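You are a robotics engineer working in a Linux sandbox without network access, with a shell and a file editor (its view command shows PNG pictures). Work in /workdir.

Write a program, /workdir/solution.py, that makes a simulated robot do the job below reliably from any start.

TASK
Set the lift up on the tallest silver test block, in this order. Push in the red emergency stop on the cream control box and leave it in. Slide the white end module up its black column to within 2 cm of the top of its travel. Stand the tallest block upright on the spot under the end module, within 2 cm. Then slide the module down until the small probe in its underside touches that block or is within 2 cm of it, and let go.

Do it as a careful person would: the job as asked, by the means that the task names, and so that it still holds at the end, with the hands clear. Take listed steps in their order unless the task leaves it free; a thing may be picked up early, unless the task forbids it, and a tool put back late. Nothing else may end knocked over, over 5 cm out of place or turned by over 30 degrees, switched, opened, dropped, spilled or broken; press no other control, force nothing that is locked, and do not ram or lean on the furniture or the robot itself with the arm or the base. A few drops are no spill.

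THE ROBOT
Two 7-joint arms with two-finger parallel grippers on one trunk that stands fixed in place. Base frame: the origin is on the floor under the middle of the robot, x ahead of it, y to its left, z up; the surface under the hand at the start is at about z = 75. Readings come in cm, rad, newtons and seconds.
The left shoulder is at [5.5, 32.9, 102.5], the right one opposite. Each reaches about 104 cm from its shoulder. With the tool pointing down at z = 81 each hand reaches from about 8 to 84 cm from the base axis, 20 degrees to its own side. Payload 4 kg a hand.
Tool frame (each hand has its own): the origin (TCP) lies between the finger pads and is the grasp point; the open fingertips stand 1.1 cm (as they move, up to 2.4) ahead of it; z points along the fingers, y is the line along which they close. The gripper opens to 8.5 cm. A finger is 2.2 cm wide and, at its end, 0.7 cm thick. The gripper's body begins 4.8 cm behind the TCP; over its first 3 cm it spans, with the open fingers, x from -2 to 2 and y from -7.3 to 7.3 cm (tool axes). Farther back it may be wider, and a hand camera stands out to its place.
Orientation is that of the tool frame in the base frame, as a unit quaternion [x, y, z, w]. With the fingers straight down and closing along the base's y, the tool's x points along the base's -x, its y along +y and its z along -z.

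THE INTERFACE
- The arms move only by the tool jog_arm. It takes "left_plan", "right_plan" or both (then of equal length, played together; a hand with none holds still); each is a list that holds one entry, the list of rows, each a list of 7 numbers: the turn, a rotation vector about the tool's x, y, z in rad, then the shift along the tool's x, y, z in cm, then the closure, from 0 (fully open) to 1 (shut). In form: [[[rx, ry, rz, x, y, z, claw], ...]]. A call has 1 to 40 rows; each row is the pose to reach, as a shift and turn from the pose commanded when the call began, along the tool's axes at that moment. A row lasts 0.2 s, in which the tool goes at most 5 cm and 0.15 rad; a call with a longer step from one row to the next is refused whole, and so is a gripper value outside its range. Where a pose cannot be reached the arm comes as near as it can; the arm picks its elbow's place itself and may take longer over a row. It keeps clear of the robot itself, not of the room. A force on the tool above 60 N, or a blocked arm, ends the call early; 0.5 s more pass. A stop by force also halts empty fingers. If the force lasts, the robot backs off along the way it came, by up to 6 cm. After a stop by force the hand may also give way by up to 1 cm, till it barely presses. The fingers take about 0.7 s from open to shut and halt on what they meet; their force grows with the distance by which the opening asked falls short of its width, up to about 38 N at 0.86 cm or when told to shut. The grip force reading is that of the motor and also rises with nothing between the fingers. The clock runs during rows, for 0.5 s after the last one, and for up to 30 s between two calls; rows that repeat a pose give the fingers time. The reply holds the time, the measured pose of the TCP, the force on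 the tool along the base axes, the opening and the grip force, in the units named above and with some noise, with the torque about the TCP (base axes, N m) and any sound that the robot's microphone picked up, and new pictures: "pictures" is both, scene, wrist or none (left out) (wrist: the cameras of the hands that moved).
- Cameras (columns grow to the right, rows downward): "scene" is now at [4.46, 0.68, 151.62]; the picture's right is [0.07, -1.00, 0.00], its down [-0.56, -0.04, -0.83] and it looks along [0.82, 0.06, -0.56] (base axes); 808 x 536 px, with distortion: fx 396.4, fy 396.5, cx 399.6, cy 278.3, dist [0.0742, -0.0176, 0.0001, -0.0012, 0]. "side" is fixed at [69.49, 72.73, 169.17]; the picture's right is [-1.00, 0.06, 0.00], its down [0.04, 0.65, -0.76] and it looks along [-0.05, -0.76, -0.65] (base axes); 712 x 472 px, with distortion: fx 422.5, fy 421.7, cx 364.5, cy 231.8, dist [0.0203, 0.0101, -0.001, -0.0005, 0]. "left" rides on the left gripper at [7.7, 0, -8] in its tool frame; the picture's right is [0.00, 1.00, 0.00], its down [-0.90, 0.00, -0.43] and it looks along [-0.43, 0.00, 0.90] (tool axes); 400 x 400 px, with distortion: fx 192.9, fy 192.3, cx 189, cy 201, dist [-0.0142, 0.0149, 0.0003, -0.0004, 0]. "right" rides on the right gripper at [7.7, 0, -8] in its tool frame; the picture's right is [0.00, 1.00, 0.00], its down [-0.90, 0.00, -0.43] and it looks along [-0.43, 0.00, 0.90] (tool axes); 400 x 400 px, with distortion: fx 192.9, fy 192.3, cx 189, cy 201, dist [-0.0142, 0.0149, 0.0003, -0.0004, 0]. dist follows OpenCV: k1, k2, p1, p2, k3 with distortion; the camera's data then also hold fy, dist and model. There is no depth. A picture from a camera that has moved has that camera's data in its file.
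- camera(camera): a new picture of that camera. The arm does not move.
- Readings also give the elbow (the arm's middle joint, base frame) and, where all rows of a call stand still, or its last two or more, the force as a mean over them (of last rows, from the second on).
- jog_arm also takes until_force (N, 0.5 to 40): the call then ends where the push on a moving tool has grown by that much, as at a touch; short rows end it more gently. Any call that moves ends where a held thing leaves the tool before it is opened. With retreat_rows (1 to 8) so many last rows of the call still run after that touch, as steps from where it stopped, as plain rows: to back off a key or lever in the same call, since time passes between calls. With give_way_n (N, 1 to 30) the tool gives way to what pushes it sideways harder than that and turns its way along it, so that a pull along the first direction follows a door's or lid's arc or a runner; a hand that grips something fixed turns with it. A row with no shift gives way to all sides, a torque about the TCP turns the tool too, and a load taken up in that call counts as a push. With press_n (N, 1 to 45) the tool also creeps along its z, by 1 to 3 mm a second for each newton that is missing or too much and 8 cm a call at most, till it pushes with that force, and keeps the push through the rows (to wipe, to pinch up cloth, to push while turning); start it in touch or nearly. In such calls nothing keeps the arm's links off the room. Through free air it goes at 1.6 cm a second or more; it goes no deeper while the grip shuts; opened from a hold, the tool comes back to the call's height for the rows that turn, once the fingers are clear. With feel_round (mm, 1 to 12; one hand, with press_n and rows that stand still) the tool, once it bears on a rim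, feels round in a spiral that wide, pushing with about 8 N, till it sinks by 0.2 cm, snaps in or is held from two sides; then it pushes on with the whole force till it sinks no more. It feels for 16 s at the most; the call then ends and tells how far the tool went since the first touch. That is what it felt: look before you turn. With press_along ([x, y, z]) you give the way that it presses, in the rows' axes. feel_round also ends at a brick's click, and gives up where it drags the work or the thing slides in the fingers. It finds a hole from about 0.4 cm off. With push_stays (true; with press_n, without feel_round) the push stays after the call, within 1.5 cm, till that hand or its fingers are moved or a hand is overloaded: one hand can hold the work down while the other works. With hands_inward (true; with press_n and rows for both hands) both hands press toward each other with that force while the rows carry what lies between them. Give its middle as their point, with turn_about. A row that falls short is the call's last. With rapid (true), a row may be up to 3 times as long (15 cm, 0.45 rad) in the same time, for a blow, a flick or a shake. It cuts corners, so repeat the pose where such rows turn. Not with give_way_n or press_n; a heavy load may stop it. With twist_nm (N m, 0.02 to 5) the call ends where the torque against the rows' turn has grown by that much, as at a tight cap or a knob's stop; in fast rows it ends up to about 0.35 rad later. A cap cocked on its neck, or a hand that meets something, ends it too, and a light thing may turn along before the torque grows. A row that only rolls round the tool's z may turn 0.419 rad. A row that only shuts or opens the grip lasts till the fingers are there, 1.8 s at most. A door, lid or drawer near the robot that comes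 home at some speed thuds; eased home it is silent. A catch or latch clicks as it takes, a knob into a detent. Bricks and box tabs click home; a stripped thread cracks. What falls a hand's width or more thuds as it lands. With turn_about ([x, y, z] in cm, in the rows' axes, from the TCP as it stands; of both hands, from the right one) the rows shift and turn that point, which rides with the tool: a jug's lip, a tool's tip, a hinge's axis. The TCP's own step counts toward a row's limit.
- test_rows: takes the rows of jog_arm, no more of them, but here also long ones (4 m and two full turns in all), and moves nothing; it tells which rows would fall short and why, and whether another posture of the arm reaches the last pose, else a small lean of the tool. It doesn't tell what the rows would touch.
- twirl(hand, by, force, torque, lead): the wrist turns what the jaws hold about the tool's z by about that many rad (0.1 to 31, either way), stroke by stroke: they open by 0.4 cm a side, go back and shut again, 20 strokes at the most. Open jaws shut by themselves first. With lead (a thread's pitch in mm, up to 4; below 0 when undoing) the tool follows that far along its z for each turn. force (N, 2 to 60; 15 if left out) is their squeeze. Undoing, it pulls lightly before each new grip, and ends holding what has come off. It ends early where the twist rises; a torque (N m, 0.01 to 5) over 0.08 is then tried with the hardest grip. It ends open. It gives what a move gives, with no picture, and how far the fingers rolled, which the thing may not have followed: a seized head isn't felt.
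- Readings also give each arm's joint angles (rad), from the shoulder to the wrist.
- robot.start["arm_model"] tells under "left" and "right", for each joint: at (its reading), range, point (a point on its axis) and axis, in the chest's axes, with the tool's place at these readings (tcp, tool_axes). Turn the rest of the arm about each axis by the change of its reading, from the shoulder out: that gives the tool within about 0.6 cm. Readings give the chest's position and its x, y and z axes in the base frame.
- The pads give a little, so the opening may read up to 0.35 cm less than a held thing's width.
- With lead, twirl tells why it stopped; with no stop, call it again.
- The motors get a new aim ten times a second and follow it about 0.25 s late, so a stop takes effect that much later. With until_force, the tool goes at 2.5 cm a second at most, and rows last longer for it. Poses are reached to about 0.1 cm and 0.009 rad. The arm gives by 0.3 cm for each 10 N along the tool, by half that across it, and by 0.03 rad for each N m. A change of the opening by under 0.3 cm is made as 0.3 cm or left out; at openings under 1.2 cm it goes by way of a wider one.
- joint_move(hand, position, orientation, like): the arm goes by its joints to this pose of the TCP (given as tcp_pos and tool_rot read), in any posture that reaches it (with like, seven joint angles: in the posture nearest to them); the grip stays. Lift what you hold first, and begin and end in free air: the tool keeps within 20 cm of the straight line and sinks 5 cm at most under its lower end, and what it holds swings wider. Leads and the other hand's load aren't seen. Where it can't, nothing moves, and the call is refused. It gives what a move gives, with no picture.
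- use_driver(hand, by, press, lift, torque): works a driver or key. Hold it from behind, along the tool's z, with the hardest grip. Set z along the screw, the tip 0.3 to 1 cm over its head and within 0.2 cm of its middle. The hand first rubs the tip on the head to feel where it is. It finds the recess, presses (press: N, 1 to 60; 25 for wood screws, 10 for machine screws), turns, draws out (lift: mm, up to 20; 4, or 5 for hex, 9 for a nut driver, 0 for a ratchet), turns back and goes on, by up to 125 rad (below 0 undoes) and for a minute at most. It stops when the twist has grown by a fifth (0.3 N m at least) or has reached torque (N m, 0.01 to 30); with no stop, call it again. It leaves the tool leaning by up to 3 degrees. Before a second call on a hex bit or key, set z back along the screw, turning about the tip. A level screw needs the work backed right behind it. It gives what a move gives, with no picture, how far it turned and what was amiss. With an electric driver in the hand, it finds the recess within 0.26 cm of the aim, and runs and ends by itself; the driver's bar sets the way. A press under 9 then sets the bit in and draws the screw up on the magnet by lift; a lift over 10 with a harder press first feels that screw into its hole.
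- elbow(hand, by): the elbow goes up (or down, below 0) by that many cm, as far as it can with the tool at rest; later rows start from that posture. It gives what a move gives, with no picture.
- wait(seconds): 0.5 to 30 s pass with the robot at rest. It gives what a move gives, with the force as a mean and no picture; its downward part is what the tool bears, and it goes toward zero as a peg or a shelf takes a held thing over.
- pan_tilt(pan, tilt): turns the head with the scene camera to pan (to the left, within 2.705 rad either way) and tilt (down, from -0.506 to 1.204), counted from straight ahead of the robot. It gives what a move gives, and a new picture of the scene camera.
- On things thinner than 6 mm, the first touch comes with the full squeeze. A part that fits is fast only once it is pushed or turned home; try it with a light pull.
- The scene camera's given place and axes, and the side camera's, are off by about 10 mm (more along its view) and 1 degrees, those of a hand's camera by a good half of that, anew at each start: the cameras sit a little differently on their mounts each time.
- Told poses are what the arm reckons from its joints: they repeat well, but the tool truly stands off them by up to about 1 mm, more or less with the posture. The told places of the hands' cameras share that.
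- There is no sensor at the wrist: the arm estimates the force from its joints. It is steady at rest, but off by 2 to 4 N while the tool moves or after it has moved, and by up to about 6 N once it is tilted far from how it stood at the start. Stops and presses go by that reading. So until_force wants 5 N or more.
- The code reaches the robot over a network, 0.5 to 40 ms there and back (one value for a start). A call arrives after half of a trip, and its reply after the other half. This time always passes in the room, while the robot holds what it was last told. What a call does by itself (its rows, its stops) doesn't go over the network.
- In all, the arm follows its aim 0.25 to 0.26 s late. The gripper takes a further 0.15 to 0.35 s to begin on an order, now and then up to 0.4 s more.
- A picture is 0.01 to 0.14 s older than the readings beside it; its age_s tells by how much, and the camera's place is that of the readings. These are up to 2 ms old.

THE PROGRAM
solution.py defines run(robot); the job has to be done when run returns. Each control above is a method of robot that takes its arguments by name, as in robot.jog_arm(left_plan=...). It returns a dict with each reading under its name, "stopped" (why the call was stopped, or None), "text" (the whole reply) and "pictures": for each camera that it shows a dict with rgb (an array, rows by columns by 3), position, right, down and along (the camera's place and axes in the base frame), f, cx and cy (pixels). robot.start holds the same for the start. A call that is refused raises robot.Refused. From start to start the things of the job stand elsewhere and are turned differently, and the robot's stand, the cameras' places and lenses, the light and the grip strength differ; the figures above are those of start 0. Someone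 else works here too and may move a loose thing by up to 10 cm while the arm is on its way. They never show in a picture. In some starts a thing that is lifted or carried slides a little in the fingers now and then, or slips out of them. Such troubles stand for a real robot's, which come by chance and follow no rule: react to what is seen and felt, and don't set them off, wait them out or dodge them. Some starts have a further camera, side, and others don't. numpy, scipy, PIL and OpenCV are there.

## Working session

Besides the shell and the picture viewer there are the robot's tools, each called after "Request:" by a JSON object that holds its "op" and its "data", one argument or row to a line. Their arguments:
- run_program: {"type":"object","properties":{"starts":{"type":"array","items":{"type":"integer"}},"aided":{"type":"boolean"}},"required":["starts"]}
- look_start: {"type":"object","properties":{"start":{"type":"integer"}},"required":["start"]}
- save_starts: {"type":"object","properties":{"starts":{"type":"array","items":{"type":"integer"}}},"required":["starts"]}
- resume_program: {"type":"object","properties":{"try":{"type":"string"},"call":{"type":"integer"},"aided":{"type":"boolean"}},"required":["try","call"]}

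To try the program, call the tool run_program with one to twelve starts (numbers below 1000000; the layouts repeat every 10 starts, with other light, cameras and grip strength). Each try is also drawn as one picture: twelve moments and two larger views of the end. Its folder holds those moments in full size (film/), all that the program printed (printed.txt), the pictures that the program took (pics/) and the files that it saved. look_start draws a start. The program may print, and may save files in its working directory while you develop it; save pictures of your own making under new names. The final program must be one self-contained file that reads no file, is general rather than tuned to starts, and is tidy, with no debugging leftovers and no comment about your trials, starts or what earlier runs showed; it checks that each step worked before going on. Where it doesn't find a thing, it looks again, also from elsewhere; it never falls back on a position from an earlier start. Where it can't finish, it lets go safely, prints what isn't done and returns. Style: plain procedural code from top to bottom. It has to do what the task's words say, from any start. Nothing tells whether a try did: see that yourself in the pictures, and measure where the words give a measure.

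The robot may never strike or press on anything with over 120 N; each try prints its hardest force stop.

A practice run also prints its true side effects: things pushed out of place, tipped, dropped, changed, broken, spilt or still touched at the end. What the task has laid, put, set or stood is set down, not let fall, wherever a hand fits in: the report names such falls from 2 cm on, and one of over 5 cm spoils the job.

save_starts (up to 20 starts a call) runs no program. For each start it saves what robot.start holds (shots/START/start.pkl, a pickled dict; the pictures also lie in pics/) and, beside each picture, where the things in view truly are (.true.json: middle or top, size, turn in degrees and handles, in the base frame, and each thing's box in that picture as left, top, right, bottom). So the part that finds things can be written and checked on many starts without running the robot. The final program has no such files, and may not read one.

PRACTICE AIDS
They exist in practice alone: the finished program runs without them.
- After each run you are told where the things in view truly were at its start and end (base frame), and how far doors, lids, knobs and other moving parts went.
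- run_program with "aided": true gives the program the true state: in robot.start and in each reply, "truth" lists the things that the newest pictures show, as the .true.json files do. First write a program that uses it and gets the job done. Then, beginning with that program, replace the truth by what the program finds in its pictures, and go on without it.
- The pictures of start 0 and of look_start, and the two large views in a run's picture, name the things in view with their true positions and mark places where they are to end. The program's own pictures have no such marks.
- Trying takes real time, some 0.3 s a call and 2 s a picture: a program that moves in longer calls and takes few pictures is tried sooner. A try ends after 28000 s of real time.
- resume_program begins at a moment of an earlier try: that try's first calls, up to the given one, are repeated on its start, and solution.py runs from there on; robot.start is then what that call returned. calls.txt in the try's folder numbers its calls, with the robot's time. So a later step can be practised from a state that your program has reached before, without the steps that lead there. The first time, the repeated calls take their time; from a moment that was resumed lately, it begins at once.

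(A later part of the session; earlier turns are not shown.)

Request:
{"op": "run_program", "data": {
  "starts": [1,2,3,4,5,6,7,8,9],
  "aided": true
}}

```text
start 1: the program ran to its end; ended at 222 s after 92 calls; force stops 0; side effects: none; picture: runs/008_start1/film.png
truly, at the start (base frame, cm): emergency stop middle [70.1, 25.3, 81.5], slid to 0.0 (shut 0.0, open 0.7); end module middle [111.2, -13.1, 95.1], slid to 2.0 (shut 0.0, open 28.0); tall test block middle [63.4, -10.6, 80.5], turned -5.0 degrees; spot under the end module top [94.8, -11.5, 75.0], turned -90.0 degrees; network plug tab middle [33.4, -40.9, 77.0], turned to -0.0 degrees (shut 0.0, open 14.0); network plug middle [33.4, -40.8, 76.2], turned -174.0 degrees; short test block middle [55.0, 45.0, 78.7], turned -93.0 degrees; down button middle [63.8, 32.3, 79.8], slid to -0.0 (shut 0.0, open 0.3); power switch middle [64.2, 36.8, 79.8], turned to 20.0 degrees (shut 0.0, open 20.0); probe button middle [64.1, 29.0, 79.8], slid to -0.0 (shut 0.0, open 0.3); speed dial middle [64.2, 24.7, 80.4], turned to 70.0 degrees (shut 0.0, open 70.0); laptop lid middle [36.5, -60.9, 78.5], turned to -0.0 degrees (shut -1.0, open 135.0); middle test block middle [63.0, 46.5, 79.5], turned -88.0 degrees; up button middle [66.6, 32.6, 79.8], slid to -0.0 (shut 0.0, open 0.3); cycle button middle [67.0, 29.3, 79.8], slid to -0.0 (shut 0.0, open 0.3); usb stick middle [51.4, 13.3, 75.4], turned -20.0 degrees
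truly, at the end (base frame, cm): emergency stop middle [70.1, 25.3, 80.8], slid to 0.7 (shut 0.0, open 0.7); end module middle [111.2, -13.1, 100.0], slid to 6.93 (shut 0.0, open 28.0); tall test block middle [94.9, -11.4, 80.5], turned 13.0 degrees; spot under the end module top [94.8, -11.5, 75.0], turned -90.0 degrees; short test block middle [55.0, 45.0, 78.7], turned -93.0 degrees; laptop lid middle [36.5, -60.9, 78.5], turned to -0.0 degrees (shut -1.0, open 135.0); middle test block middle [63.0, 46.5, 79.5], turned -88.0 degrees; laptop middle [36.9, -60.8, 76.8], turned -84.0 degrees; network plug middle [33.4, -40.8, 76.2], turned -174.0 degrees; power switch middle [64.2, 36.8, 79.8], turned to 20.0 degrees (shut 0.0, open 20.0); down button middle [63.8, 32.3, 79.8], slid to -0.0 (shut 0.0, open 0.3); up button middle [66.6, 32.6, 79.8], slid to -0.0 (shut 0.0, open 0.3)
truly, parts that move: emergency stop slides from 0 (shut) to 7 (open) mm: 0 at the start, 0 to 7 on the way, 7 at the end; end module slides from 0 (shut) to 280 (open) mm: 20 at the start, 20 to 280 on the way, 69.3 at the end; network plug tab turns from 0 (shut) to 14 (open) degrees: -0 at the start, -0 to -0 on the way, -0 at the end; down button slides from 0 (shut) to 3 (open) mm: -0 at the start, -0 to -0 on the way, -0 at the end; power switch turns from 0 (shut) to 20 (open) degrees: 20 at the start, 20 to 20 on the way, 20 at the end; probe button slides from 0 (shut) to 3 (open) mm: -0 at the start, -0 to -0 on the way, -0 at the end; speed dial turns from 0 (shut) to 70 (open) degrees: 70 at the start, 70 to 70 on the way, 70 at the end; laptop lid turns from -1 (shut) to 135 (open) degrees: -0 at the start, -0 to -0 on the way, -0 at the end

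start 2: the program ran to its end; ended at 232 s after 92 calls; force stops 0; side effects: none; picture: runs/008_start2/film.png
truly, at the start (base frame, cm): emergency stop middle [70.1, 25.3, 81.5], slid to 0.0 (shut 0.0, open 0.7); end module middle [111.2, -13.1, 95.1], slid to 2.0 (shut 0.0, open 28.0); tall test block middle [52.2, 5.2, 80.5], turned -3.0 degrees; spot under the end module top [94.8, -11.5, 75.0], turned -90.0 degrees; network plug tab middle [33.4, -40.9, 77.0], turned to -0.0 degrees (shut 0.0, open 14.0); network plug middle [33.4, -40.8, 76.2], turned -174.0 degrees; short test block middle [55.0, 45.0, 78.7], turned -93.0 degrees; down button middle [63.8, 32.3, 79.8], slid to -0.0 (shut 0.0, open 0.3); power switch middle [64.2, 36.8, 79.8], turned to 20.0 degrees (shut 0.0, open 20.0); probe button middle [64.1, 29.0, 79.8], slid to -0.0 (shut 0.0, open 0.3); speed dial middle [64.2, 24.7, 80.4], turned to 70.0 degrees (shut 0.0, open 70.0); laptop lid middle [36.5, -60.9, 78.5], turned to -0.0 degrees (shut -1.0, open 135.0); middle test block middle [63.0, 46.5, 79.5], turned -88.0 degrees; up button middle [66.6, 32.6, 79.8], slid to -0.0 (shut 0.0, open 0.3); cycle button middle [67.0, 29.3, 79.8], slid to -0.0 (shut 0.0, open 0.3); usb stick middle [51.4, 13.3, 75.4], turned -20.0 degrees
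truly, at the end (base frame, cm): emergency stop middle [70.1, 25.3, 80.8], slid to 0.7 (shut 0.0, open 0.7); end module middle [111.2, -13.1, 98.2], slid to 5.13 (shut 0.0, open 28.0); tall test block middle [93.5, -11.8, 80.5], turned 13.0 degrees; spot under the end module top [94.8, -11.5, 75.0], turned -90.0 degrees; short test block middle [55.0, 45.0, 78.7], turned -93.0 degrees; laptop lid middle [36.5, -60.9, 78.5], turned to -0.0 degrees (shut -1.0, open 135.0); middle test block middle [63.0, 46.5, 79.5], turned -88.0 degrees; laptop middle [36.9, -60.8, 76.8], turned -84.0 degrees; network plug tab middle [33.4, -40.9, 77.0], turned to -0.0 degrees (shut 0.0, open 14.0); network plug middle [33.4, -40.8, 76.2], turned -174.0 degrees; power switch middle [64.2, 36.8, 79.8], turned to 20.0 degrees (shut 0.0, open 20.0); down button middle [63.8, 32.3, 79.8], slid to -0.0 (shut 0.0, open 0.3); up button middle [66.6, 32.6, 79.8], slid to -0.0 (shut 0.0, open 0.3)
truly, parts that move: emergency stop slides from 0 (shut) to 7 (open) mm: 0 at the start, 0 to 7 on the way, 7 at the end; end module slides from 0 (shut) to 280 (open) mm: 20 at the start, 20 to 280 on the way, 51.3 at the end; network plug tab turns from 0 (shut) to 14 (open) degrees: -0 at the start, -0 to -0 on the way, -0 at the end; down button slides from 0 (shut) to 3 (open) mm: -0 at the start, -0 to -0 on the way, -0 at the end; power switch turns from 0 (shut) to 20 (open) degrees: 20 at the start, 20 to 20 on the way, 20 at the end; probe button slides from 0 (shut) to 3 (open) mm: -0 at the start, -0 to -0 on the way, -0 at the end; speed dial turns from 0 (shut) to 70 (open) degrees: 70 at the start, 70 to 70 on the way, 70 at the end; laptop lid turns from -1 (shut) to 135 (open) degrees: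 -0 at the start, -0 to -0 on the way, -0 at the end

start 3: the program ran to its end; ended at 218 s after 92 calls; force stops 0; side effects: none; picture: runs/008_start3/film.png
truly, at the start (base frame, cm): emergency stop middle [70.1, 25.3, 81.5], slid to 0.0 (shut 0.0, open 0.7); end module middle [111.2, -13.1, 95.1], slid to 2.0 (shut 0.0, open 28.0); tall test block middle [65.6, -12.4, 80.5], turned -134.0 degrees; spot under the end module top [94.8, -11.5, 75.0], turned -90.0 degrees; network plug middle [33.4, -40.8, 76.2], turned -174.0 degrees; short test block middle [55.0, 45.0, 78.7], turned -93.0 degrees; down button middle [63.8, 32.3, 79.8], slid to -0.0 (shut 0.0, open 0.3); probe button middle [64.1, 29.0, 79.8], slid to -0.0 (shut 0.0, open 0.3); power switch middle [64.2, 36.8, 79.8], turned to 20.0 degrees (shut 0.0, open 20.0); speed dial middle [64.2, 24.7, 80.4], turned to 70.0 degrees (shut 0.0, open 70.0); laptop lid middle [36.5, -60.9, 78.5], turned to -0.0 degrees (shut -1.0, open 135.0); middle test block middle [63.0, 46.5, 79.5], turned -88.0 degrees; up button middle [66.6, 32.6, 79.8], slid to -0.0 (shut 0.0, open 0.3); cycle button middle [67.0, 29.3, 79.8], slid to -0.0 (shut 0.0, open 0.3)
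truly, at the end (base frame, cm): emergency stop middle [70.1, 25.3, 80.8], slid to 0.7 (shut 0.0, open 0.7); end module middle [111.2, -13.1, 98.1], slid to 5.05 (shut 0.0, open 28.0); tall test block middle [94.8, -11.5, 80.5], turned -166.0 degrees; spot under the end module top [94.8, -11.5, 75.0], turned -90.0 degrees; short test block middle [55.0, 45.0, 78.7], turned -93.0 degrees; laptop lid middle [36.5, -60.9, 78.5], turned to -0.0 degrees (shut -1.0, open 135.0); middle test block middle [63.0, 46.5, 79.5], turned -88.0 degrees; laptop middle [36.9, -60.8, 76.8], turned -84.0 degrees; network plug tab middle [33.4, -40.9, 77.0], turned to -0.0 degrees (shut 0.0, open 14.0); network plug middle [33.4, -40.8, 76.2], turned -174.0 degrees; power switch middle [64.2, 36.8, 79.8], turned to 20.0 degrees (shut 0.0, open 20.0); down button middle [63.8, 32.3, 79.8], slid to -0.0 (shut 0.0, open 0.3); up button middle [66.6, 32.6, 79.8], slid to -0.0 (shut 0.0, open 0.3)
truly, parts that move: emergency stop slides from 0 (shut) to 7 (open) mm: 0 at the start, 0 to 7 on the way, 7 at the end; end module slides from 0 (shut) to 280 (open) mm: 20 at the start, 20 to 280 on the way, 50.5 at the end; down button slides from 0 (shut) to 3 (open) mm: -0 at the start, -0 to -0 on the way, -0 at the end; probe button slides from 0 (shut) to 3 (open) mm: -0 at the start, -0 to -0 on the way, -0 at the end; power switch turns from 0 (shut) to 20 (open) degrees: 20 at the start, 20 to 20 on the way, 20 at the end; speed dial turns from 0 (shut) to 70 (open) degrees: 70 at the start, 70 to 70 on the way, 70 at the end; laptop lid turns from -1 (shut) to 135 (open) degrees: -0 at the start, -0 to -0 on the way, -0 at the end; up button slides from 0 (shut) to 3 (open) mm: -0 at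 the start, -0 to -0 on the way, -0 at the end

start 4: the program ran to its end; ended at 230 s after 92 calls; force stops 0; side effects: none; picture: runs/008_start4/film.png
truly, at the start (base frame, cm): emergency stop middle [70.1, 20.3, 81.5], slid to 0.0 (shut 0.0, open 0.7); end module middle [111.2, -18.1, 95.1], slid to 2.0 (shut 0.0, open 28.0); tall test block middle [51.2, -14.3, 80.5], turned -123.0 degrees; spot under the end module top [94.8, -16.5, 75.0], turned -90.0 degrees; network plug tab middle [33.4, -45.9, 77.0], turned to -0.0 degrees (shut 0.0, open 14.0); network plug middle [33.4, -45.8, 76.2], turned -174.0 degrees; short test block middle [55.0, 40.0, 78.7], turned -93.0 degrees; power switch middle [64.2, 31.8, 79.8], turned to 20.0 degrees (shut 0.0, open 20.0); down button middle [63.8, 27.3, 79.8], slid to -0.0 (shut 0.0, open 0.3); middle test block middle [63.0, 41.5, 79.5], turned -88.0 degrees; probe button middle [64.1, 24.0, 79.8], slid to -0.0 (shut 0.0, open 0.3); speed dial middle [64.2, 19.7, 80.4], turned to 70.0 degrees (shut 0.0, open 70.0); up button middle [66.6, 27.6, 79.8], slid to -0.0 (shut 0.0, open 0.3)
truly, at the end (base frame, cm): emergency stop middle [70.1, 20.3, 80.8], slid to 0.7 (shut 0.0, open 0.7); end module middle [111.2, -18.1, 97.8], slid to 4.76 (shut 0.0, open 28.0); tall test block middle [94.8, -16.5, 80.5], turned -169.0 degrees; spot under the end module top [94.8, -16.5, 75.0], turned -90.0 degrees; short test block middle [55.0, 40.0, 78.7], turned -93.0 degrees; laptop lid middle [36.5, -65.9, 78.5], turned to -0.0 degrees (shut -1.0, open 135.0); network plug middle [33.4, -45.8, 76.2], turned -174.0 degrees; middle test block middle [63.0, 41.5, 79.5], turned -88.0 degrees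; laptop middle [36.9, -65.8, 76.8], turned -84.0 degrees; power switch middle [64.2, 31.8, 79.8], turned to 20.0 degrees (shut 0.0, open 20.0)
truly, parts that move: emergency stop slides from 0 (shut) to 7 (open) mm: 0 at the start, 0 to 7 on the way, 7 at the end; end module slides from 0 (shut) to 280 (open) mm: 20 at the start, 20 to 280 on the way, 47.6 at the end; network plug tab turns from 0 (shut) to 14 (open) degrees: -0 at the start, -0 to -0 on the way, -0 at the end; power switch turns from 0 (shut) to 20 (open) degrees: 20 at the start, 20 to 20 on the way, 20 at the end; down button slides from 0 (shut) to 3 (open) mm: -0 at the start, -0 to -0 on the way, -0 at the end; probe button slides from 0 (shut) to 3 (open) mm: -0 at the start, -0 to -0 on the way, -0 at the end; speed dial turns from 0 (shut) to 70 (open) degrees: 70 at the start, 70 to 70 on the way, 70 at the end; up button slides from 0 (shut) to 3 (open) mm: -0 at the start, -0 to -0 on the way, -0 at the end

start 5: the program ran to its end; ended at 222 s after 92 calls; force stops 0; side effects: none; picture: runs/008_start5/film.png
truly, at the start (base frame, cm): emergency stop middle [70.1, 30.3, 81.5], slid to 0.0 (shut 0.0, open 0.7); end module middle [111.2, -8.1, 95.1], slid to 2.0 (shut 0.0, open 28.0); tall test block middle [64.1, 8.5, 80.5], turned -170.0 degrees; spot under the end module top [94.8, -6.5, 75.0], turned -90.0 degrees; network plug tab middle [33.4, -35.9, 77.0], turned to -0.0 degrees (shut 0.0, open 14.0); network plug middle [33.4, -35.8, 76.2], turned -174.0 degrees; laptop lid middle [36.5, -55.9, 78.5], turned to -0.0 degrees (shut -1.0, open 135.0); short test block middle [55.0, 50.0, 78.7], turned -93.0 degrees; speed dial middle [64.2,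 29.7, 80.4], turned to 70.0 degrees (shut 0.0, open 70.0); down button middle [63.8, 37.3, 79.8], slid to -0.0 (shut 0.0, open 0.3); probe button middle [64.1, 34.0, 79.8], slid to -0.0 (shut 0.0, open 0.3); laptop middle [36.9, -55.8, 76.8], turned -84.0 degrees; usb stick middle [51.4, 18.3, 75.4], turned -20.0 degrees; power switch middle [64.2, 41.8, 79.8], turned to 20.0 degrees (shut 0.0, open 20.0); up button middle [66.6, 37.6, 79.8], slid to -0.0 (shut 0.0, open 0.3); cycle button middle [67.0, 34.3, 79.8], slid to -0.0 (shut 0.0, open 0.3)
truly, at the end (base frame, cm): emergency stop middle [70.1, 30.3, 80.8], slid to 0.7 (shut 0.0, open 0.7); end module middle [111.2, -8.1, 98.0], slid to 4.9 (shut 0.0, open 28.0); tall test block middle [94.9, -6.3, 80.5], turned -163.0 degrees; spot under the end module top [94.8, -6.5, 75.0], turned -90.0 degrees; short test block middle [55.0, 50.0, 78.7], turned -93.0 degrees; laptop lid middle [36.5, -55.9, 78.5], turned to -0.0 degrees (shut -1.0, open 135.0); laptop middle [36.9, -55.8, 76.8], turned -84.0 degrees; middle test block middle [63.0, 51.5, 79.5], turned -88.0 degrees; power switch middle [64.2, 41.8, 79.8], turned to 20.0 degrees (shut 0.0, open 20.0); down button middle [63.8, 37.3, 79.8], slid to -0.0 (shut 0.0, open 0.3); network plug tab middle [33.4, -35.9, 77.0], turned to -0.0 degrees (shut 0.0, open 14.0); network plug middle [33.4, -35.8, 76.2], turned -174.0 degrees; up button middle [66.6, 37.6, 79.8], slid to -0.0 (shut 0.0, open 0.3); probe button middle [64.1, 34.0, 79.8], slid to -0.0 (shut 0.0, open 0.3); cycle button middle [67.0, 34.3, 79.8], slid to -0.0 (shut 0.0, open 0.3); speed dial middle [64.2, 29.7, 80.4], turned to 70.0 degrees (shut 0.0, open 70.0)
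truly, parts that move: emergency stop slides from 0 (shut) to 7 (open) mm: 0 at the start, 0 to 7 on the way, 7 at the end; end module slides from 0 (shut) to 280 (open) mm: 20 at the start, 20 to 280 on the way, 49 at the end; network plug tab turns from 0 (shut) to 14 (open) degrees: -0 at the start, -0 to -0 on the way, -0 at the end; laptop lid turns from -1 (shut) to 135 (open) degrees: -0 at the start, -0 to -0 on the way, -0 at the end; speed dial turns from 0 (shut) to 70 (open) degrees: 70 at the start, 70 to 70 on the way, 70 at the end; down button slides from 0 (shut) to 3 (open) mm: -0 at the start, -0 to -0 on the way, -0 at the end; probe button slides from 0 (shut) to 3 (open) mm: -0 at the start, -0 to -0 on the way, -0 at the end; power switch turns from 0 (shut) to 20 (open) degrees: 20 at the start, 20 to 20 on the way, 20 at the end

start 6: the program ran to its end; ended at 214 s after 92 calls; force stops 0; side effects: none; picture: runs/008_start6/film.png
truly, at the start (base frame, cm): emergency stop middle [70.1, 20.3, 81.5], slid to 0.0 (shut 0.0, open 0.7); end module middle [111.2, -18.1, 95.1], slid to 2.0 (shut 0.0, open 28.0); tall test block middle [64.8, -5.0, 80.5], turned -36.0 degrees; spot under the end module top [94.8, -16.5, 75.0], turned -90.0 degrees; network plug middle [33.4, -45.8, 76.2], turned -174.0 degrees; short test block middle [55.0, 40.0, 78.7], turned -93.0 degrees; power switch middle [64.2, 31.8, 79.8], turned to 20.0 degrees (shut 0.0, open 20.0); down button middle [63.8, 27.3, 79.8], slid to -0.0 (shut 0.0, open 0.3); middle test block middle [63.0, 41.5, 79.5], turned -88.0 degrees; probe button middle [64.1, 24.0, 79.8], slid to -0.0 (shut 0.0, open 0.3); speed dial middle [64.2, 19.7, 80.4],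 turned to 70.0 degrees (shut 0.0, open 70.0); up button middle [66.6, 27.6, 79.8], slid to -0.0 (shut 0.0, open 0.3)
truly, at the end (base frame, cm): emergency stop middle [70.1, 20.3, 80.8], slid to 0.7 (shut 0.0, open 0.7); end module middle [111.2, -18.1, 98.2], slid to 5.14 (shut 0.0, open 28.0); tall test block middle [94.8, -16.3, 80.5], turned -79.0 degrees; spot under the end module top [94.8, -16.5, 75.0], turned -90.0 degrees; short test block middle [55.0, 40.0, 78.7], turned -93.0 degrees; laptop lid middle [36.5, -65.9, 78.5], turned to -0.0 degrees (shut -1.0, open 135.0); network plug tab middle [33.4, -45.9, 77.0], turned to -0.0 degrees (shut 0.0, open 14.0); network plug middle [33.4, -45.8, 76.2], turned -174.0 degrees; middle test block middle [63.0, 41.5, 79.5], turned -88.0 degrees; laptop middle [36.9, -65.8, 76.8], turned -84.0 degrees; power switch middle [64.2, 31.8, 79.8], turned to 20.0 degrees (shut 0.0, open 20.0)
truly, parts that move: emergency stop slides from 0 (shut) to 7 (open) mm: 0 at the start, 0 to 7 on the way, 7 at the end; end module slides from 0 (shut) to 280 (open) mm: 20 at the start, 20 to 280 on the way, 51.4 at the end; power switch turns from 0 (shut) to 20 (open) degrees: 20 at the start, 20 to 20 on the way, 20 at the end; down button slides from 0 (shut) to 3 (open) mm: -0 at the start, -0 to -0 on the way, -0 at the end; probe button slides from 0 (shut) to 3 (open) mm: -0 at the start, -0 to -0 on the way, -0 at the end; speed dial turns from 0 (shut) to 70 (open) degrees: 70 at the start, 70 to 70 on the way, 70 at the end; up button slides from 0 (shut) to 3 (open) mm: -0 at the start, -0 to -0 on the way, -0 at the end; laptop lid turns from -1 (shut) to 135 (open) degrees: -0 at the start, -0 to -0 on the way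, -0 at the end

start 7: the program ran to its end; ended at 204 s after 92 calls; force stops 0; side effects: none; picture: runs/008_start7/film.png
truly, at the start (base frame, cm): emergency stop middle [70.1, 30.3, 81.5], slid to 0.0 (shut 0.0, open 0.7); end module middle [111.2, -8.1, 95.1], slid to 2.0 (shut 0.0, open 28.0); tall test block middle [64.2, -5.2, 80.5], turned -72.0 degrees; spot under the end module top [94.8, -6.5, 75.0], turned -90.0 degrees; network plug tab middle [33.4, -35.9, 77.0], turned to -0.0 degrees (shut 0.0, open 14.0); network plug middle [33.4, -35.8, 76.2], turned -174.0 degrees; laptop lid middle [36.5, -55.9, 78.5], turned to -0.0 degrees (shut -1.0, open 135.0); short test block middle [55.0, 50.0, 78.7], turned -93.0 degrees; speed dial middle [64.2, 29.7, 80.4], turned to 70.0 degrees (shut 0.0, open 70.0); down button middle [63.8, 37.3, 79.8], slid to -0.0 (shut 0.0, open 0.3); probe button middle [64.1, 34.0, 79.8], slid to -0.0 (shut 0.0, open 0.3); laptop middle [36.9, -55.8, 76.8], turned -84.0 degrees; usb stick middle [51.4, 18.3, 75.4], turned -20.0 degrees; power switch middle [64.2, 41.8, 79.8], turned to 20.0 degrees (shut 0.0, open 20.0); up button middle [66.6, 37.6, 79.8], slid to -0.0 (shut 0.0, open 0.3); cycle button middle [67.0, 34.3, 79.8], slid to -0.0 (shut 0.0, open 0.3)
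truly, at the end (base frame, cm): emergency stop middle [70.1, 30.3, 80.8], slid to 0.7 (shut 0.0, open 0.7); end module middle [111.2, -8.1, 106.0], slid to 12.97 (shut 0.0, open 28.0); tall test block middle [94.9, -6.5, 80.5], turned -74.0 degrees; spot under the end module top [94.8, -6.5, 75.0], turned -90.0 degrees; short test block middle [55.0, 50.0, 78.7], turned -93.0 degrees; laptop lid middle [36.5, -55.9, 78.5], turned to -0.0 degrees (shut -1.0, open 135.0); laptop middle [36.9, -55.8, 76.8], turned -84.0 degrees; middle test block middle [63.0, 51.5, 79.5], turned -88.0 degrees; power switch middle [64.2, 41.8, 79.8], turned to 20.0 degrees (shut 0.0, open 20.0); down button middle [63.8, 37.3, 79.8], slid to -0.0 (shut 0.0, open 0.3); network plug tab middle [33.4, -35.9, 77.0], turned to -0.0 degrees (shut 0.0, open 14.0); network plug middle [33.4, -35.8, 76.2], turned -174.0 degrees; up button middle [66.6, 37.6, 79.8], slid to -0.0 (shut 0.0, open 0.3); probe button middle [64.1, 34.0, 79.8], slid to -0.0 (shut 0.0, open 0.3); cycle button middle [67.0, 34.3, 79.8], slid to -0.0 (shut 0.0, open 0.3); speed dial middle [64.2, 29.7, 80.4], turned to 70.0 degrees (shut 0.0, open 70.0)
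truly, parts that move: emergency stop slides from 0 (shut) to 7 (open) mm: 0 at the start, 0 to 7 on the way, 7 at the end; end module slides from 0 (shut) to 280 (open) mm: 20 at the start, 20 to 280 on the way, 129.7 at the end; network plug tab turns from 0 (shut) to 14 (open) degrees: -0 at the start, -0 to -0 on the way, -0 at the end; laptop lid turns from -1 (shut) to 135 (open) degrees: -0 at the start, -0 to -0 on the way, -0 at the end; speed dial turns from 0 (shut) to 70 (open) degrees: 70 at the start, 70 to 70 on the way, 70 at the end; down button slides from 0 (shut) to 3 (open) mm: -0 at the start, -0 to -0 on the way, -0 at the end; probe button slides from 0 (shut) to 3 (open) mm: -0 at the start, -0 to -0 on the way, -0 at the end; power switch turns from 0 (shut) to 20 (open) degrees: 20 at the start, 20 to 20 on the way, 20 at the end

start 8: the program ran to its end; ended at 231 s after 92 calls; force stops 0; side effects: none; picture: runs/008_start8/film.png
truly, at the start (base frame, cm): emergency stop middle [70.1, 20.3, 81.5], slid to 0.0 (shut 0.0, open 0.7); end module middle [111.2, -18.1, 95.1], slid to 2.0 (shut 0.0, open 28.0); tall test block middle [51.2, 0.8, 80.5], turned 95.0 degrees; spot under the end module top [94.8, -16.5, 75.0], turned -90.0 degrees; network plug middle [33.4, -45.8, 76.2], turned -174.0 degrees; short test block middle [55.0, 40.0, 78.7], turned -93.0 degrees; power switch middle [64.2, 31.8, 79.8], turned to 20.0 degrees (shut 0.0, open 20.0); down button middle [63.8, 27.3, 79.8], slid to -0.0 (shut 0.0, open 0.3); middle test block middle [63.0, 41.5, 79.5], turned -88.0 degrees; probe button middle [64.1, 24.0, 79.8], slid to -0.0 (shut 0.0, open 0.3); speed dial middle [64.2, 19.7, 80.4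], turned to 70.0 degrees (shut 0.0, open 70.0); up button middle [66.6, 27.6, 79.8], slid to -0.0 (shut 0.0, open 0.3)
truly, at the end (base frame, cm): emergency stop middle [70.1, 20.3, 80.8], slid to 0.7 (shut 0.0, open 0.7); end module middle [111.2, -18.1, 98.0], slid to 4.98 (shut 0.0, open 28.0); tall test block middle [95.0, -16.4, 80.5], turned 100.0 degrees; spot under the end module top [94.8, -16.5, 75.0], turned -90.0 degrees; short test block middle [55.0, 40.0, 78.7], turned -93.0 degrees; laptop lid middle [36.5, -65.9, 78.5], turned to -0.0 degrees (shut -1.0, open 135.0); network plug middle [33.4, -45.8, 76.2], turned -174.0 degrees; middle test block middle [63.0, 41.5, 79.5], turned -88.0 degrees; laptop middle [36.9, -65.8, 76.8], turned -84.0 degrees; power switch middle [64.2, 31.8, 79.8], turned to 20.0 degrees (shut 0.0, open 20.0)
truly, parts that move: emergency stop slides from 0 (shut) to 7 (open) mm: 0 at the start, 0 to 7 on the way, 7 at the end; end module slides from 0 (shut) to 280 (open) mm: 20 at the start, 20 to 280 on the way, 49.8 at the end; power switch turns from 0 (shut) to 20 (open) degrees: 20 at the start, 20 to 20 on the way, 20 at the end; down button slides from 0 (shut) to 3 (open) mm: -0 at the start, -0 to -0 on the way, -0 at the end; probe button slides from 0 (shut) to 3 (open) mm: -0 at the start, -0 to -0 on the way, -0 at the end; speed dial turns from 0 (shut) to 70 (open) degrees: 70 at the start, 70 to 70 on the way, 70 at the end; up button slides from 0 (shut) to 3 (open) mm: -0 at the start, -0 to -0 on the way, -0 at the end; laptop lid turns from -1 (shut) to 135 (open) degrees: -0 at the start, -0 to -0 on the way, -0 at the end

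start 9: the program ran to its end; ended at 225 s after 92 calls; force stops 0; side effects: none; picture: runs/008_start9/film.png
truly, at the start (base frame, cm): emergency stop middle [70.1, 25.3, 81.5], slid to 0.0 (shut 0.0, open 0.7); end module middle [111.2, -13.1, 95.1], slid to 2.0 (shut 0.0, open 28.0); tall test block middle [62.5, -2.4, 80.5], turned 180.0 degrees; spot under the end module top [94.8, -11.5, 75.0], turned -90.0 degrees; network plug tab middle [33.4, -40.9, 77.0], turned to -0.0 degrees (shut 0.0, open 14.0); network plug middle [33.4, -40.8, 76.2], turned -174.0 degrees; short test block middle [55.0, 45.0, 78.7], turned -93.0 degrees; down button middle [63.8, 32.3, 79.8], slid to -0.0 (shut 0.0, open 0.3); power switch middle [64.2, 36.8, 79.8], turned to 20.0 degrees (shut 0.0, open 20.0); probe button middle [64.1, 29.0, 79.8], slid to -0.0 (shut 0.0, open 0.3); speed dial middle [64.2, 24.7, 80.4], turned to 70.0 degrees (shut 0.0, open 70.0); laptop lid middle [36.5, -60.9, 78.5], turned to -0.0 degrees (shut -1.0, open 135.0); middle test block middle [63.0, 46.5, 79.5], turned -88.0 degrees; up button middle [66.6, 32.6, 79.8], slid to -0.0 (shut 0.0, open 0.3); cycle button middle [67.0, 29.3, 79.8], slid to -0.0 (shut 0.0, open 0.3)
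truly, at the end (base frame, cm): emergency stop middle [70.1, 25.3, 80.8], slid to 0.7 (shut 0.0, open 0.7); end module middle [111.2, -13.1, 98.3], slid to 5.19 (shut 0.0, open 28.0); tall test block middle [93.0, -12.1, 80.5], turned -166.0 degrees; spot under the end module top [94.8, -11.5, 75.0], turned -90.0 degrees; short test block middle [55.0, 45.0, 78.7], turned -93.0 degrees; laptop lid middle [36.5, -60.9, 78.5], turned to -0.0 degrees (shut -1.0, open 135.0); middle test block middle [63.0, 46.5, 79.5], turned -88.0 degrees; laptop middle [36.9, -60.8, 76.8], turned -84.0 degrees; network plug tab middle [33.4, -40.9, 77.0], turned to -0.0 degrees (shut 0.0, open 14.0); network plug middle [33.4, -40.8, 76.2], turned -174.0 degrees; power switch middle [64.2, 36.8, 79.8], turned to 20.0 degrees (shut 0.0, open 20.0); down button middle [63.8, 32.3, 79.8], slid to -0.0 (shut 0.0, open 0.3); up button middle [66.6, 32.6, 79.8], slid to -0.0 (shut 0.0, open 0.3)
truly, parts that move: emergency stop slides from 0 (shut) to 7 (open) mm: 0 at the start, 0 to 7 on the way, 7 at the end; end module slides from 0 (shut) to 280 (open) mm: 20 at the start, 20 to 280 on the way, 51.9 at the end; network plug tab turns from 0 (shut) to 14 (open) degrees: -0 at the start, -0 to -0 on the way, -0 at the end; down button slides from 0 (shut) to 3 (open) mm: -0 at the start, -0 to -0 on the way, -0 at the end; power switch turns from 0 (shut) to 20 (open) degrees: 20 at the start, 20 to 20 on the way, 20 at the end; probe button slides from 0 (shut) to 3 (open) mm: -0 at the start, -0 to -0 on the way, -0 at the end; speed dial turns from 0 (shut) to 70 (open) degrees: 70 at the start, 70 to 70 on the way, 70 at the end; laptop lid turns from -1 (shut) to 135 (open) degrees: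 -0 at the start, -0 to -0 on the way, -0 at the end
```

```bash
cd /workdir; ls; ls dev runs; cat dev/mot.py; cat dev/e2.py; cat dev/cam.py; cat dev/mk.py dev/quiet.py dev/lg.py
```

```text
dev
pics
runs
shots
solution.py
start0
v
dev:
arms.py
base.py
cam.py
e1.py
e2.py
e3.py
f1.py
k1.py
k2.py
k3.py
k4.py
k5.py
k6.py
lg.py
mk.py
mont.py
mot.py
motion.py
quiet.py

runs:
002_start0
003_start0
004_start0
005_start0
006_start0
007_start0
008_start1
008_start2
008_start3
008_start4
008_start5
008_start6
008_start7
008_start8
008_start9
UP = np.array([0.0, 0.0, 1.0])
HAND_CAMERA = np.array([7.7, 0.0, -8.0])
DEBUG = True

def heading(az):
    return np.array([np.cos(az), np.sin(az), 0.0])

def bearing(origin, target):
    return np.arctan2(target[1] - origin[1], target[0] - origin[0])

def tool_frame(az, pitch):
    z = np.cos(pitch) * heading(az) - np.sin(pitch) * UP
    x = np.sin(pitch) * heading(az) + np.cos(pitch) * UP
    return np.column_stack([x, np.cross(z, x), z])

def tcp(rig, hand):
    return np.array(rig['now'][hand + '_tcp_pos'], float)

def tool_axes(rig, hand):
    return Rot.from_quat(rig['now'][hand + '_tool_rot']).as_matrix()

def shoulder(rig, hand):
    return np.array(rig['arms'][hand]['point'][1]) + rig['now']['chest position']

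def forward(rig, hand, q):
    arm = rig['arms'][hand]
    R, t = np.eye(3), np.array(rig['now']['chest position'], float)
    joints = []
    for point, axis, turn in zip(np.array(arm['point']), np.array(arm['axis']), q - np.array(arm['at'])):
        joints.append(R @ point + t)
        R = R @ cv2.Rodrigues(axis / np.linalg.norm(axis) * turn)[0]
        t = joints[-1] - R @ point
    return R @ arm['tcp'] + t, R @ np.array(arm['tool_axes']).T, joints

def posture(rig, hand, p, R, swivel=0.0):
    low, high = np.array(rig['arms'][hand]['range']).T
    side = 1 if hand == 'right' else -1
    az = side * bearing(shoulder(rig, hand), p - 31 * R[:, 2])
    seed = np.array([az + 0.3 * swivel, 0.6 + 0.6 * swivel, swivel, 1.4, 0, 0, -swivel])
    pull = np.array([0.02, 0.02, 0.5, 0.02, 0.03, 0.02, 0.03])
    def error(q):
        at, axes, _ = forward(rig, hand, q)
        return np.r_[at - p, 30 * Rot.from_matrix(axes @ R.T).as_rotvec(), pull * (q - seed)]
    best = None
    for bend in (0.6, -0.6):
        q0 = np.clip(seed + bend * np.eye(7)[5], low + 0.2, high - 0.2)
        fit = least_squares(error, q0, bounds=(low + 0.15, high - 0.15), xtol=1e-4, ftol=1e-4)
        if best is None or fit.cost < best.cost:
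            best = fit
    return best.x, np.linalg.norm(best.fun[:6]) < 0.15

def show(rig, hand, what):
    r = rig['now']
    print(what, hand, 't', r['t'], r[hand+'_tcp_pos'], 'F', r[hand+'_ft_force'], 'w', r[hand+'_gripper_width'], r[hand+'_grip_force'],
          'elb', r[hand+'_elbow'], 'q', np.round(r[hand+'_joint angles'], 2).tolist(), r.get('heard') or '', (r['stopped'] or '')[:170])

def swing(rig, hand, p, R, swivel=0.0):
    q, ok = posture(rig, hand, p, R, swivel)
    rig['now'] = rig['robot'].joint_move(hand=hand, position=p.tolist(), orientation=Rot.from_matrix(R).as_quat().tolist(), like=q.tolist())
    rig['axes'][hand] = R
    show(rig, hand, 'swing %s' % ok)

def jog(rig, hand, shift, R=None, claw=None, step=3.0, hold=0, **options):
    R0 = rig['axes'][hand]
    R = R0 if R is None else R
    if claw is not None:
        rig['claw'][hand] = claw
    move = np.r_[Rot.from_matrix(R0.T @ R).as_rotvec(), R0.T @ shift]
    n = int(np.clip(np.ceil(max(np.linalg.norm(move[3:]) / step, np.linalg.norm(move[:3]) / 0.1)), 1, 40 - hold))
    rows = [[*(move * min(k / n, 1)).tolist(), rig['claw'][hand]] for k in range(1, n + hold + 1)]
    rig['now'] = rig['robot'].jog_arm(**{hand + '_plan': [rows]}, pictures='none', **options)
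    off = Rot.from_matrix(R.T @ tool_axes(rig, hand)).magnitude()
    rig["axes"][hand] = R if off < 0.08 else tool_axes(rig, hand)
    show(rig, hand, 'jog off=%.3f' % off)
    return rig['now']['stopped']

def go(rig, hand, p, R=None, **options):
    return jog(rig, hand, p - tcp(rig, hand), R, **options)

def view_pose(target, az, elevation, distance):
    R = tool_frame(az, elevation - np.radians(12))
    camera = target - distance * tool_frame(az, elevation)[:, 2]
    return camera - R @ HAND_CAMERA, R
D=np.radians
def run(robot):
    rig=dict(robot=robot,now=robot.start,arms=robot.start['arm_model'],axes={},claw={'left':0.0,'right':0.0})
    T={}; log=[]
    def upd(r):
        for t in r.get('truth',[]): T[t['name']]=t
    upd(robot.start)
    def snap(cam,tag):
        r=robot.camera(camera=cam); upd(r)
        log.append(dict(tag=tag,cam=cam,pic=r['pictures'][cam],now={k:v for k,v in rig['now'].items() if k not in('pictures','truth')},truth=dict(T),seen=[t['name'] for t in r['truth']]))
        pickle.dump(log,open('log.pkl','wb'))
    rng=np.random.default_rng(int(robot.start['pictures']['scene']['f']*10))
    def park(hand):
        s=1 if hand=='left' else -1
        swing(rig,hand,np.array([45,52*s,114.]),tool_frame(-s*D(15),D(55)))
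    for h in('left','right'): park(h); snap(h,'park')
    for pan in(0.3,-0.3):
        rig['now']=robot.pan_tilt(pan=pan,tilt=0.68); r=rig['now']; upd(r)
        log.append(dict(tag='head',cam='scene',pic=r['pictures']['scene'],truth=dict(T),seen=[t['name'] for t in r['truth']]))
    # stop
    es=np.array(T['emergency stop']['centre']); h='left'; az=bearing(shoulder(rig,h),es)
    for b in ('short test block','middle test block'):
        if b not in T: continue
        c=np.array(T[b]['centre']); a=bearing(shoulder(rig,h),c)
        for d in ((-30,30) if b[0]=='s' else ()):
            swing(rig,h,*view_pose(c+rng.normal(0,1,3),a+D(d),D(55),38)); snap(h,'others')
    for d in(30,-30):
        swing(rig,h,*view_pose(es+rng.normal(0,1,3),az+D(d),D(60),32)); snap(h,'stop')
    swing(rig,h,es+[0,0,16],tool_frame(az,D(90)))
    go(rig,h,es+[0,0,7],claw=1.0,hold=3); snap(h,'stop_near')
    go(rig,h,es+[0,0,4.2])
    jog(rig,h,-3*UP,step=0.25,until_force=25)
    go(rig,h,es+[0,0,7]); snap(h,'stop_near_after')
    go(rig,h,es+[0,0,18],claw=0.0)
    park(h)
    h='right'
    c=np.array(T['tall test block']['centre']); a=bearing(shoulder(rig,h),c)
    for d in(-30,30):
        swing(rig,h,*view_pose(c+rng.normal(0,1,3),a+D(d),D(55),38)); snap(h,'tall')
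    mo=np.array(T['end module']['handles'][0]); az=bearing(mo,T['end module']['centre']); u=heading(az)
    for d in(30,-15):
        swing(rig,h,*view_pose(mo+rng.normal(0,1.5,3),az+D(d),D(32),38)); snap(h,'module')
    Rm=tool_frame(az,D(0)); g=mo+[0,0,1.5]-0.3*u
    swing(rig,h,g-16*u+5*UP,Rm,1.4); snap(h,'module_front')
    swing(rig,h,g-9*u,Rm,1.55); snap(h,'module_near')
    go(rig,h,g,step=0.5,until_force=10)
    jog(rig,h,0*UP,claw=1.0); snap(h,'module_held')
    for k in range(8):
        z=tcp(rig,h)[2]
        if jog(rig,h,4*UP,step=0.6) or tcp(rig,h)[2]-z<3: break
    snap(h,'module_top'); print(T['end module'])
    rig['now']=robot.wait(seconds=0.5); show(rig,h,'wait')
    jog(rig,h,0*UP,claw=0.0)
    top=tcp(rig,h)
    jog(rig,h,-9*u); snap(h,'top_near')
    jog(rig,h,-9*u)
    if T['end module']['now']<27: return
    swing(rig,h,top-22*u-20*UP,tool_frame(az,D(0))); snap(h,'under')
    swing(rig,h,top-22*heading(az+D(40))-20*UP,tool_frame(az+D(40),D(0))); snap(h,'under2')
    # block
    for attempt in range(4):
        b=T['tall test block']; c=np.array(b['centre']); a=bearing(shoulder(rig,h),c)
        g=c+[0,0,1.7]
        opts=[]
        for k in range(4):
            a2=D(b['yaw']+90*k); R=tool_frame(a2,D(30)); q,ok=posture(rig,h,g,R)
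            opts.append((not ok,abs((a2-a+np.pi)%(2*np.pi)-np.pi),a2))
        a2=min(opts)[2]; R=tool_frame(a2,D(30))
        if attempt: jog(rig,h,12*UP)
        swing(rig,h,g-12*heading(a2)+16*UP,R,0.4); snap(h,'pick_far')
        go(rig,h,g-8*R[:,2]); snap(h,'pick_near')
        if np.linalg.norm(np.array(T['tall test block']['centre'])-c)<0.3: break
        print('MOVED',c,T['tall test block'])
    go(rig,h,g,step=1.5)
    jog(rig,h,0*UP,claw=1.0); snap(h,'pick_held')
    if rig['now'][h+'_gripper_width']<3: return
    rig['now']=robot.wait(seconds=0.5); show(rig,h,'wait')
    jog(rig,h,2*UP,step=0.5)
    rig['now']=robot.wait(seconds=0.5); show(rig,h,'wait')
    spot=np.array([mo[0],mo[1],g[2]]); a3=bearing(shoulder(rig,h),spot); R=tool_frame(a3,D(30))
    go(rig,h,spot+2*UP,R,step=1.5); snap(h,'carried'); print(T['tall test block'])
    jog(rig,h,-4*UP,step=0.2,until_force=8)
    jog(rig,h,0*UP,claw=0.0); snap(h,'released')
    jog(rig,h,-8*R[:,2],step=1.5); snap(h,'placed_near')
    jog(rig,h,-10*heading(a3)+12*UP); snap(h,'placed_far'); print(T['tall test block'])
    swing(rig,h,top-18*u,Rm,1.3); snap(h,'top_front')
    go(rig,h,top-9*u); snap(h,'top_near2')
    go(rig,h,top,step=0.5,until_force=10)
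    jog(rig,h,0*UP,claw=1.0)
    jog(rig,h,-21*UP,step=0.8,until_force=22)
    jog(rig,h,-3*UP,step=0.2,until_force=10); snap(h,'down'); print(T['end module'],T.get('probe plunger'))
    jog(rig,h,0*UP,claw=0.0)
    jog(rig,h,-10*u); snap(h,'down_near')
    swing(rig,h,mo-22*u+2*UP,tool_frame(az,D(10)),0.3); snap(h,'final'); go(rig,h,mo-22*u-6*UP,tool_frame(az,D(5))); snap(h,'gap')
    go(rig,h,mo-28*u+12*UP)
    park(h)
def project(cam,P):
    Q=(np.asarray(P,float)-cam['position'])@np.array([cam['right'],cam['down'],cam['along']]).T
    x=Q[...,0]/Q[...,2]; y=Q[...,1]/Q[...,2]
    k1,k2,p1,p2,k3=cam['dist']; r=x*x+y*y; g=1+r*(k1+r*(k2+r*k3))
    return np.stack([cam['f']*(x*g+2*p1*x*y+p2*(r+2*x*x))+cam['cx'],cam['fy']*(y*g+p1*(r+2*y*y)+2*p2*x*y)+cam['cy']],-1)
def rays(cam,px):
    K=np.array([[cam['f'],0,cam['cx']],[0,cam['fy'],cam['cy']],[0,0,1]])
    n=cv2.undistortPoints(np.asarray(px,float).reshape(-1,1,2),K,np.array(cam['dist'],float))[:,0]
    d=np.c_[n,np.ones(len(n))]@np.array([cam['right'],cam['down'],cam['along']])
    return d/np.linalg.norm(d,axis=1,keepdims=True)
def load(path):
    c=json.load(open(path+'.json')); c={k:(np.array(v) if isinstance(v,list) else v) for k,v in c.items()}
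    c['rgb']=cv2.imread(path+'.png')[...,::-1].copy(); return c
import sys
hdr="import numpy as np, cv2, json, pickle\nfrom scipy.spatial.transform import Rotation as Rot\nfrom scipy.optimize import least_squares\n"
open('/workdir/solution.py','w').write(hdr+''.join(open('/workdir/dev/'+f).read()+'\n' for f in sys.argv[1:]))
def print(*a):
    with open('dbg.txt','a') as f: f.write(' '.join(str(x) for x in a)+'\n')
import pickle,sys,cv2,numpy as np
def sheet(entries,out,cols=4,scale=1.1):
    ims=[]
    for e in entries:
        im=cv2.resize(e['pic']['rgb'],None,fx=scale,fy=scale,interpolation=cv2.INTER_CUBIC)
        cv2.putText(im,e['tag'],(3,14),0,0.5,(255,0,255),1); ims.append(im)
    h=max(i.shape[0] for i in ims); w=max(i.shape[1] for i in ims)
    M=np.zeros((h*((len(ims)+cols-1)//cols),w*cols,3),np.uint8)
    for k,i in enumerate(ims): M[h*(k//cols):h*(k//cols)+i.shape[0],w*(k%cols):w*(k%cols)+i.shape[1]]=i
    cv2.imwrite(out,M[...,::-1])
if __name__=='__main__':
    L=pickle.load(open(sys.argv[1]+'/log.pkl','rb'))
    sheet([e for e in L if e['tag'] in sys.argv[4:]],'v/a.png',int(sys.argv[2]),float(sys.argv[3]))
```

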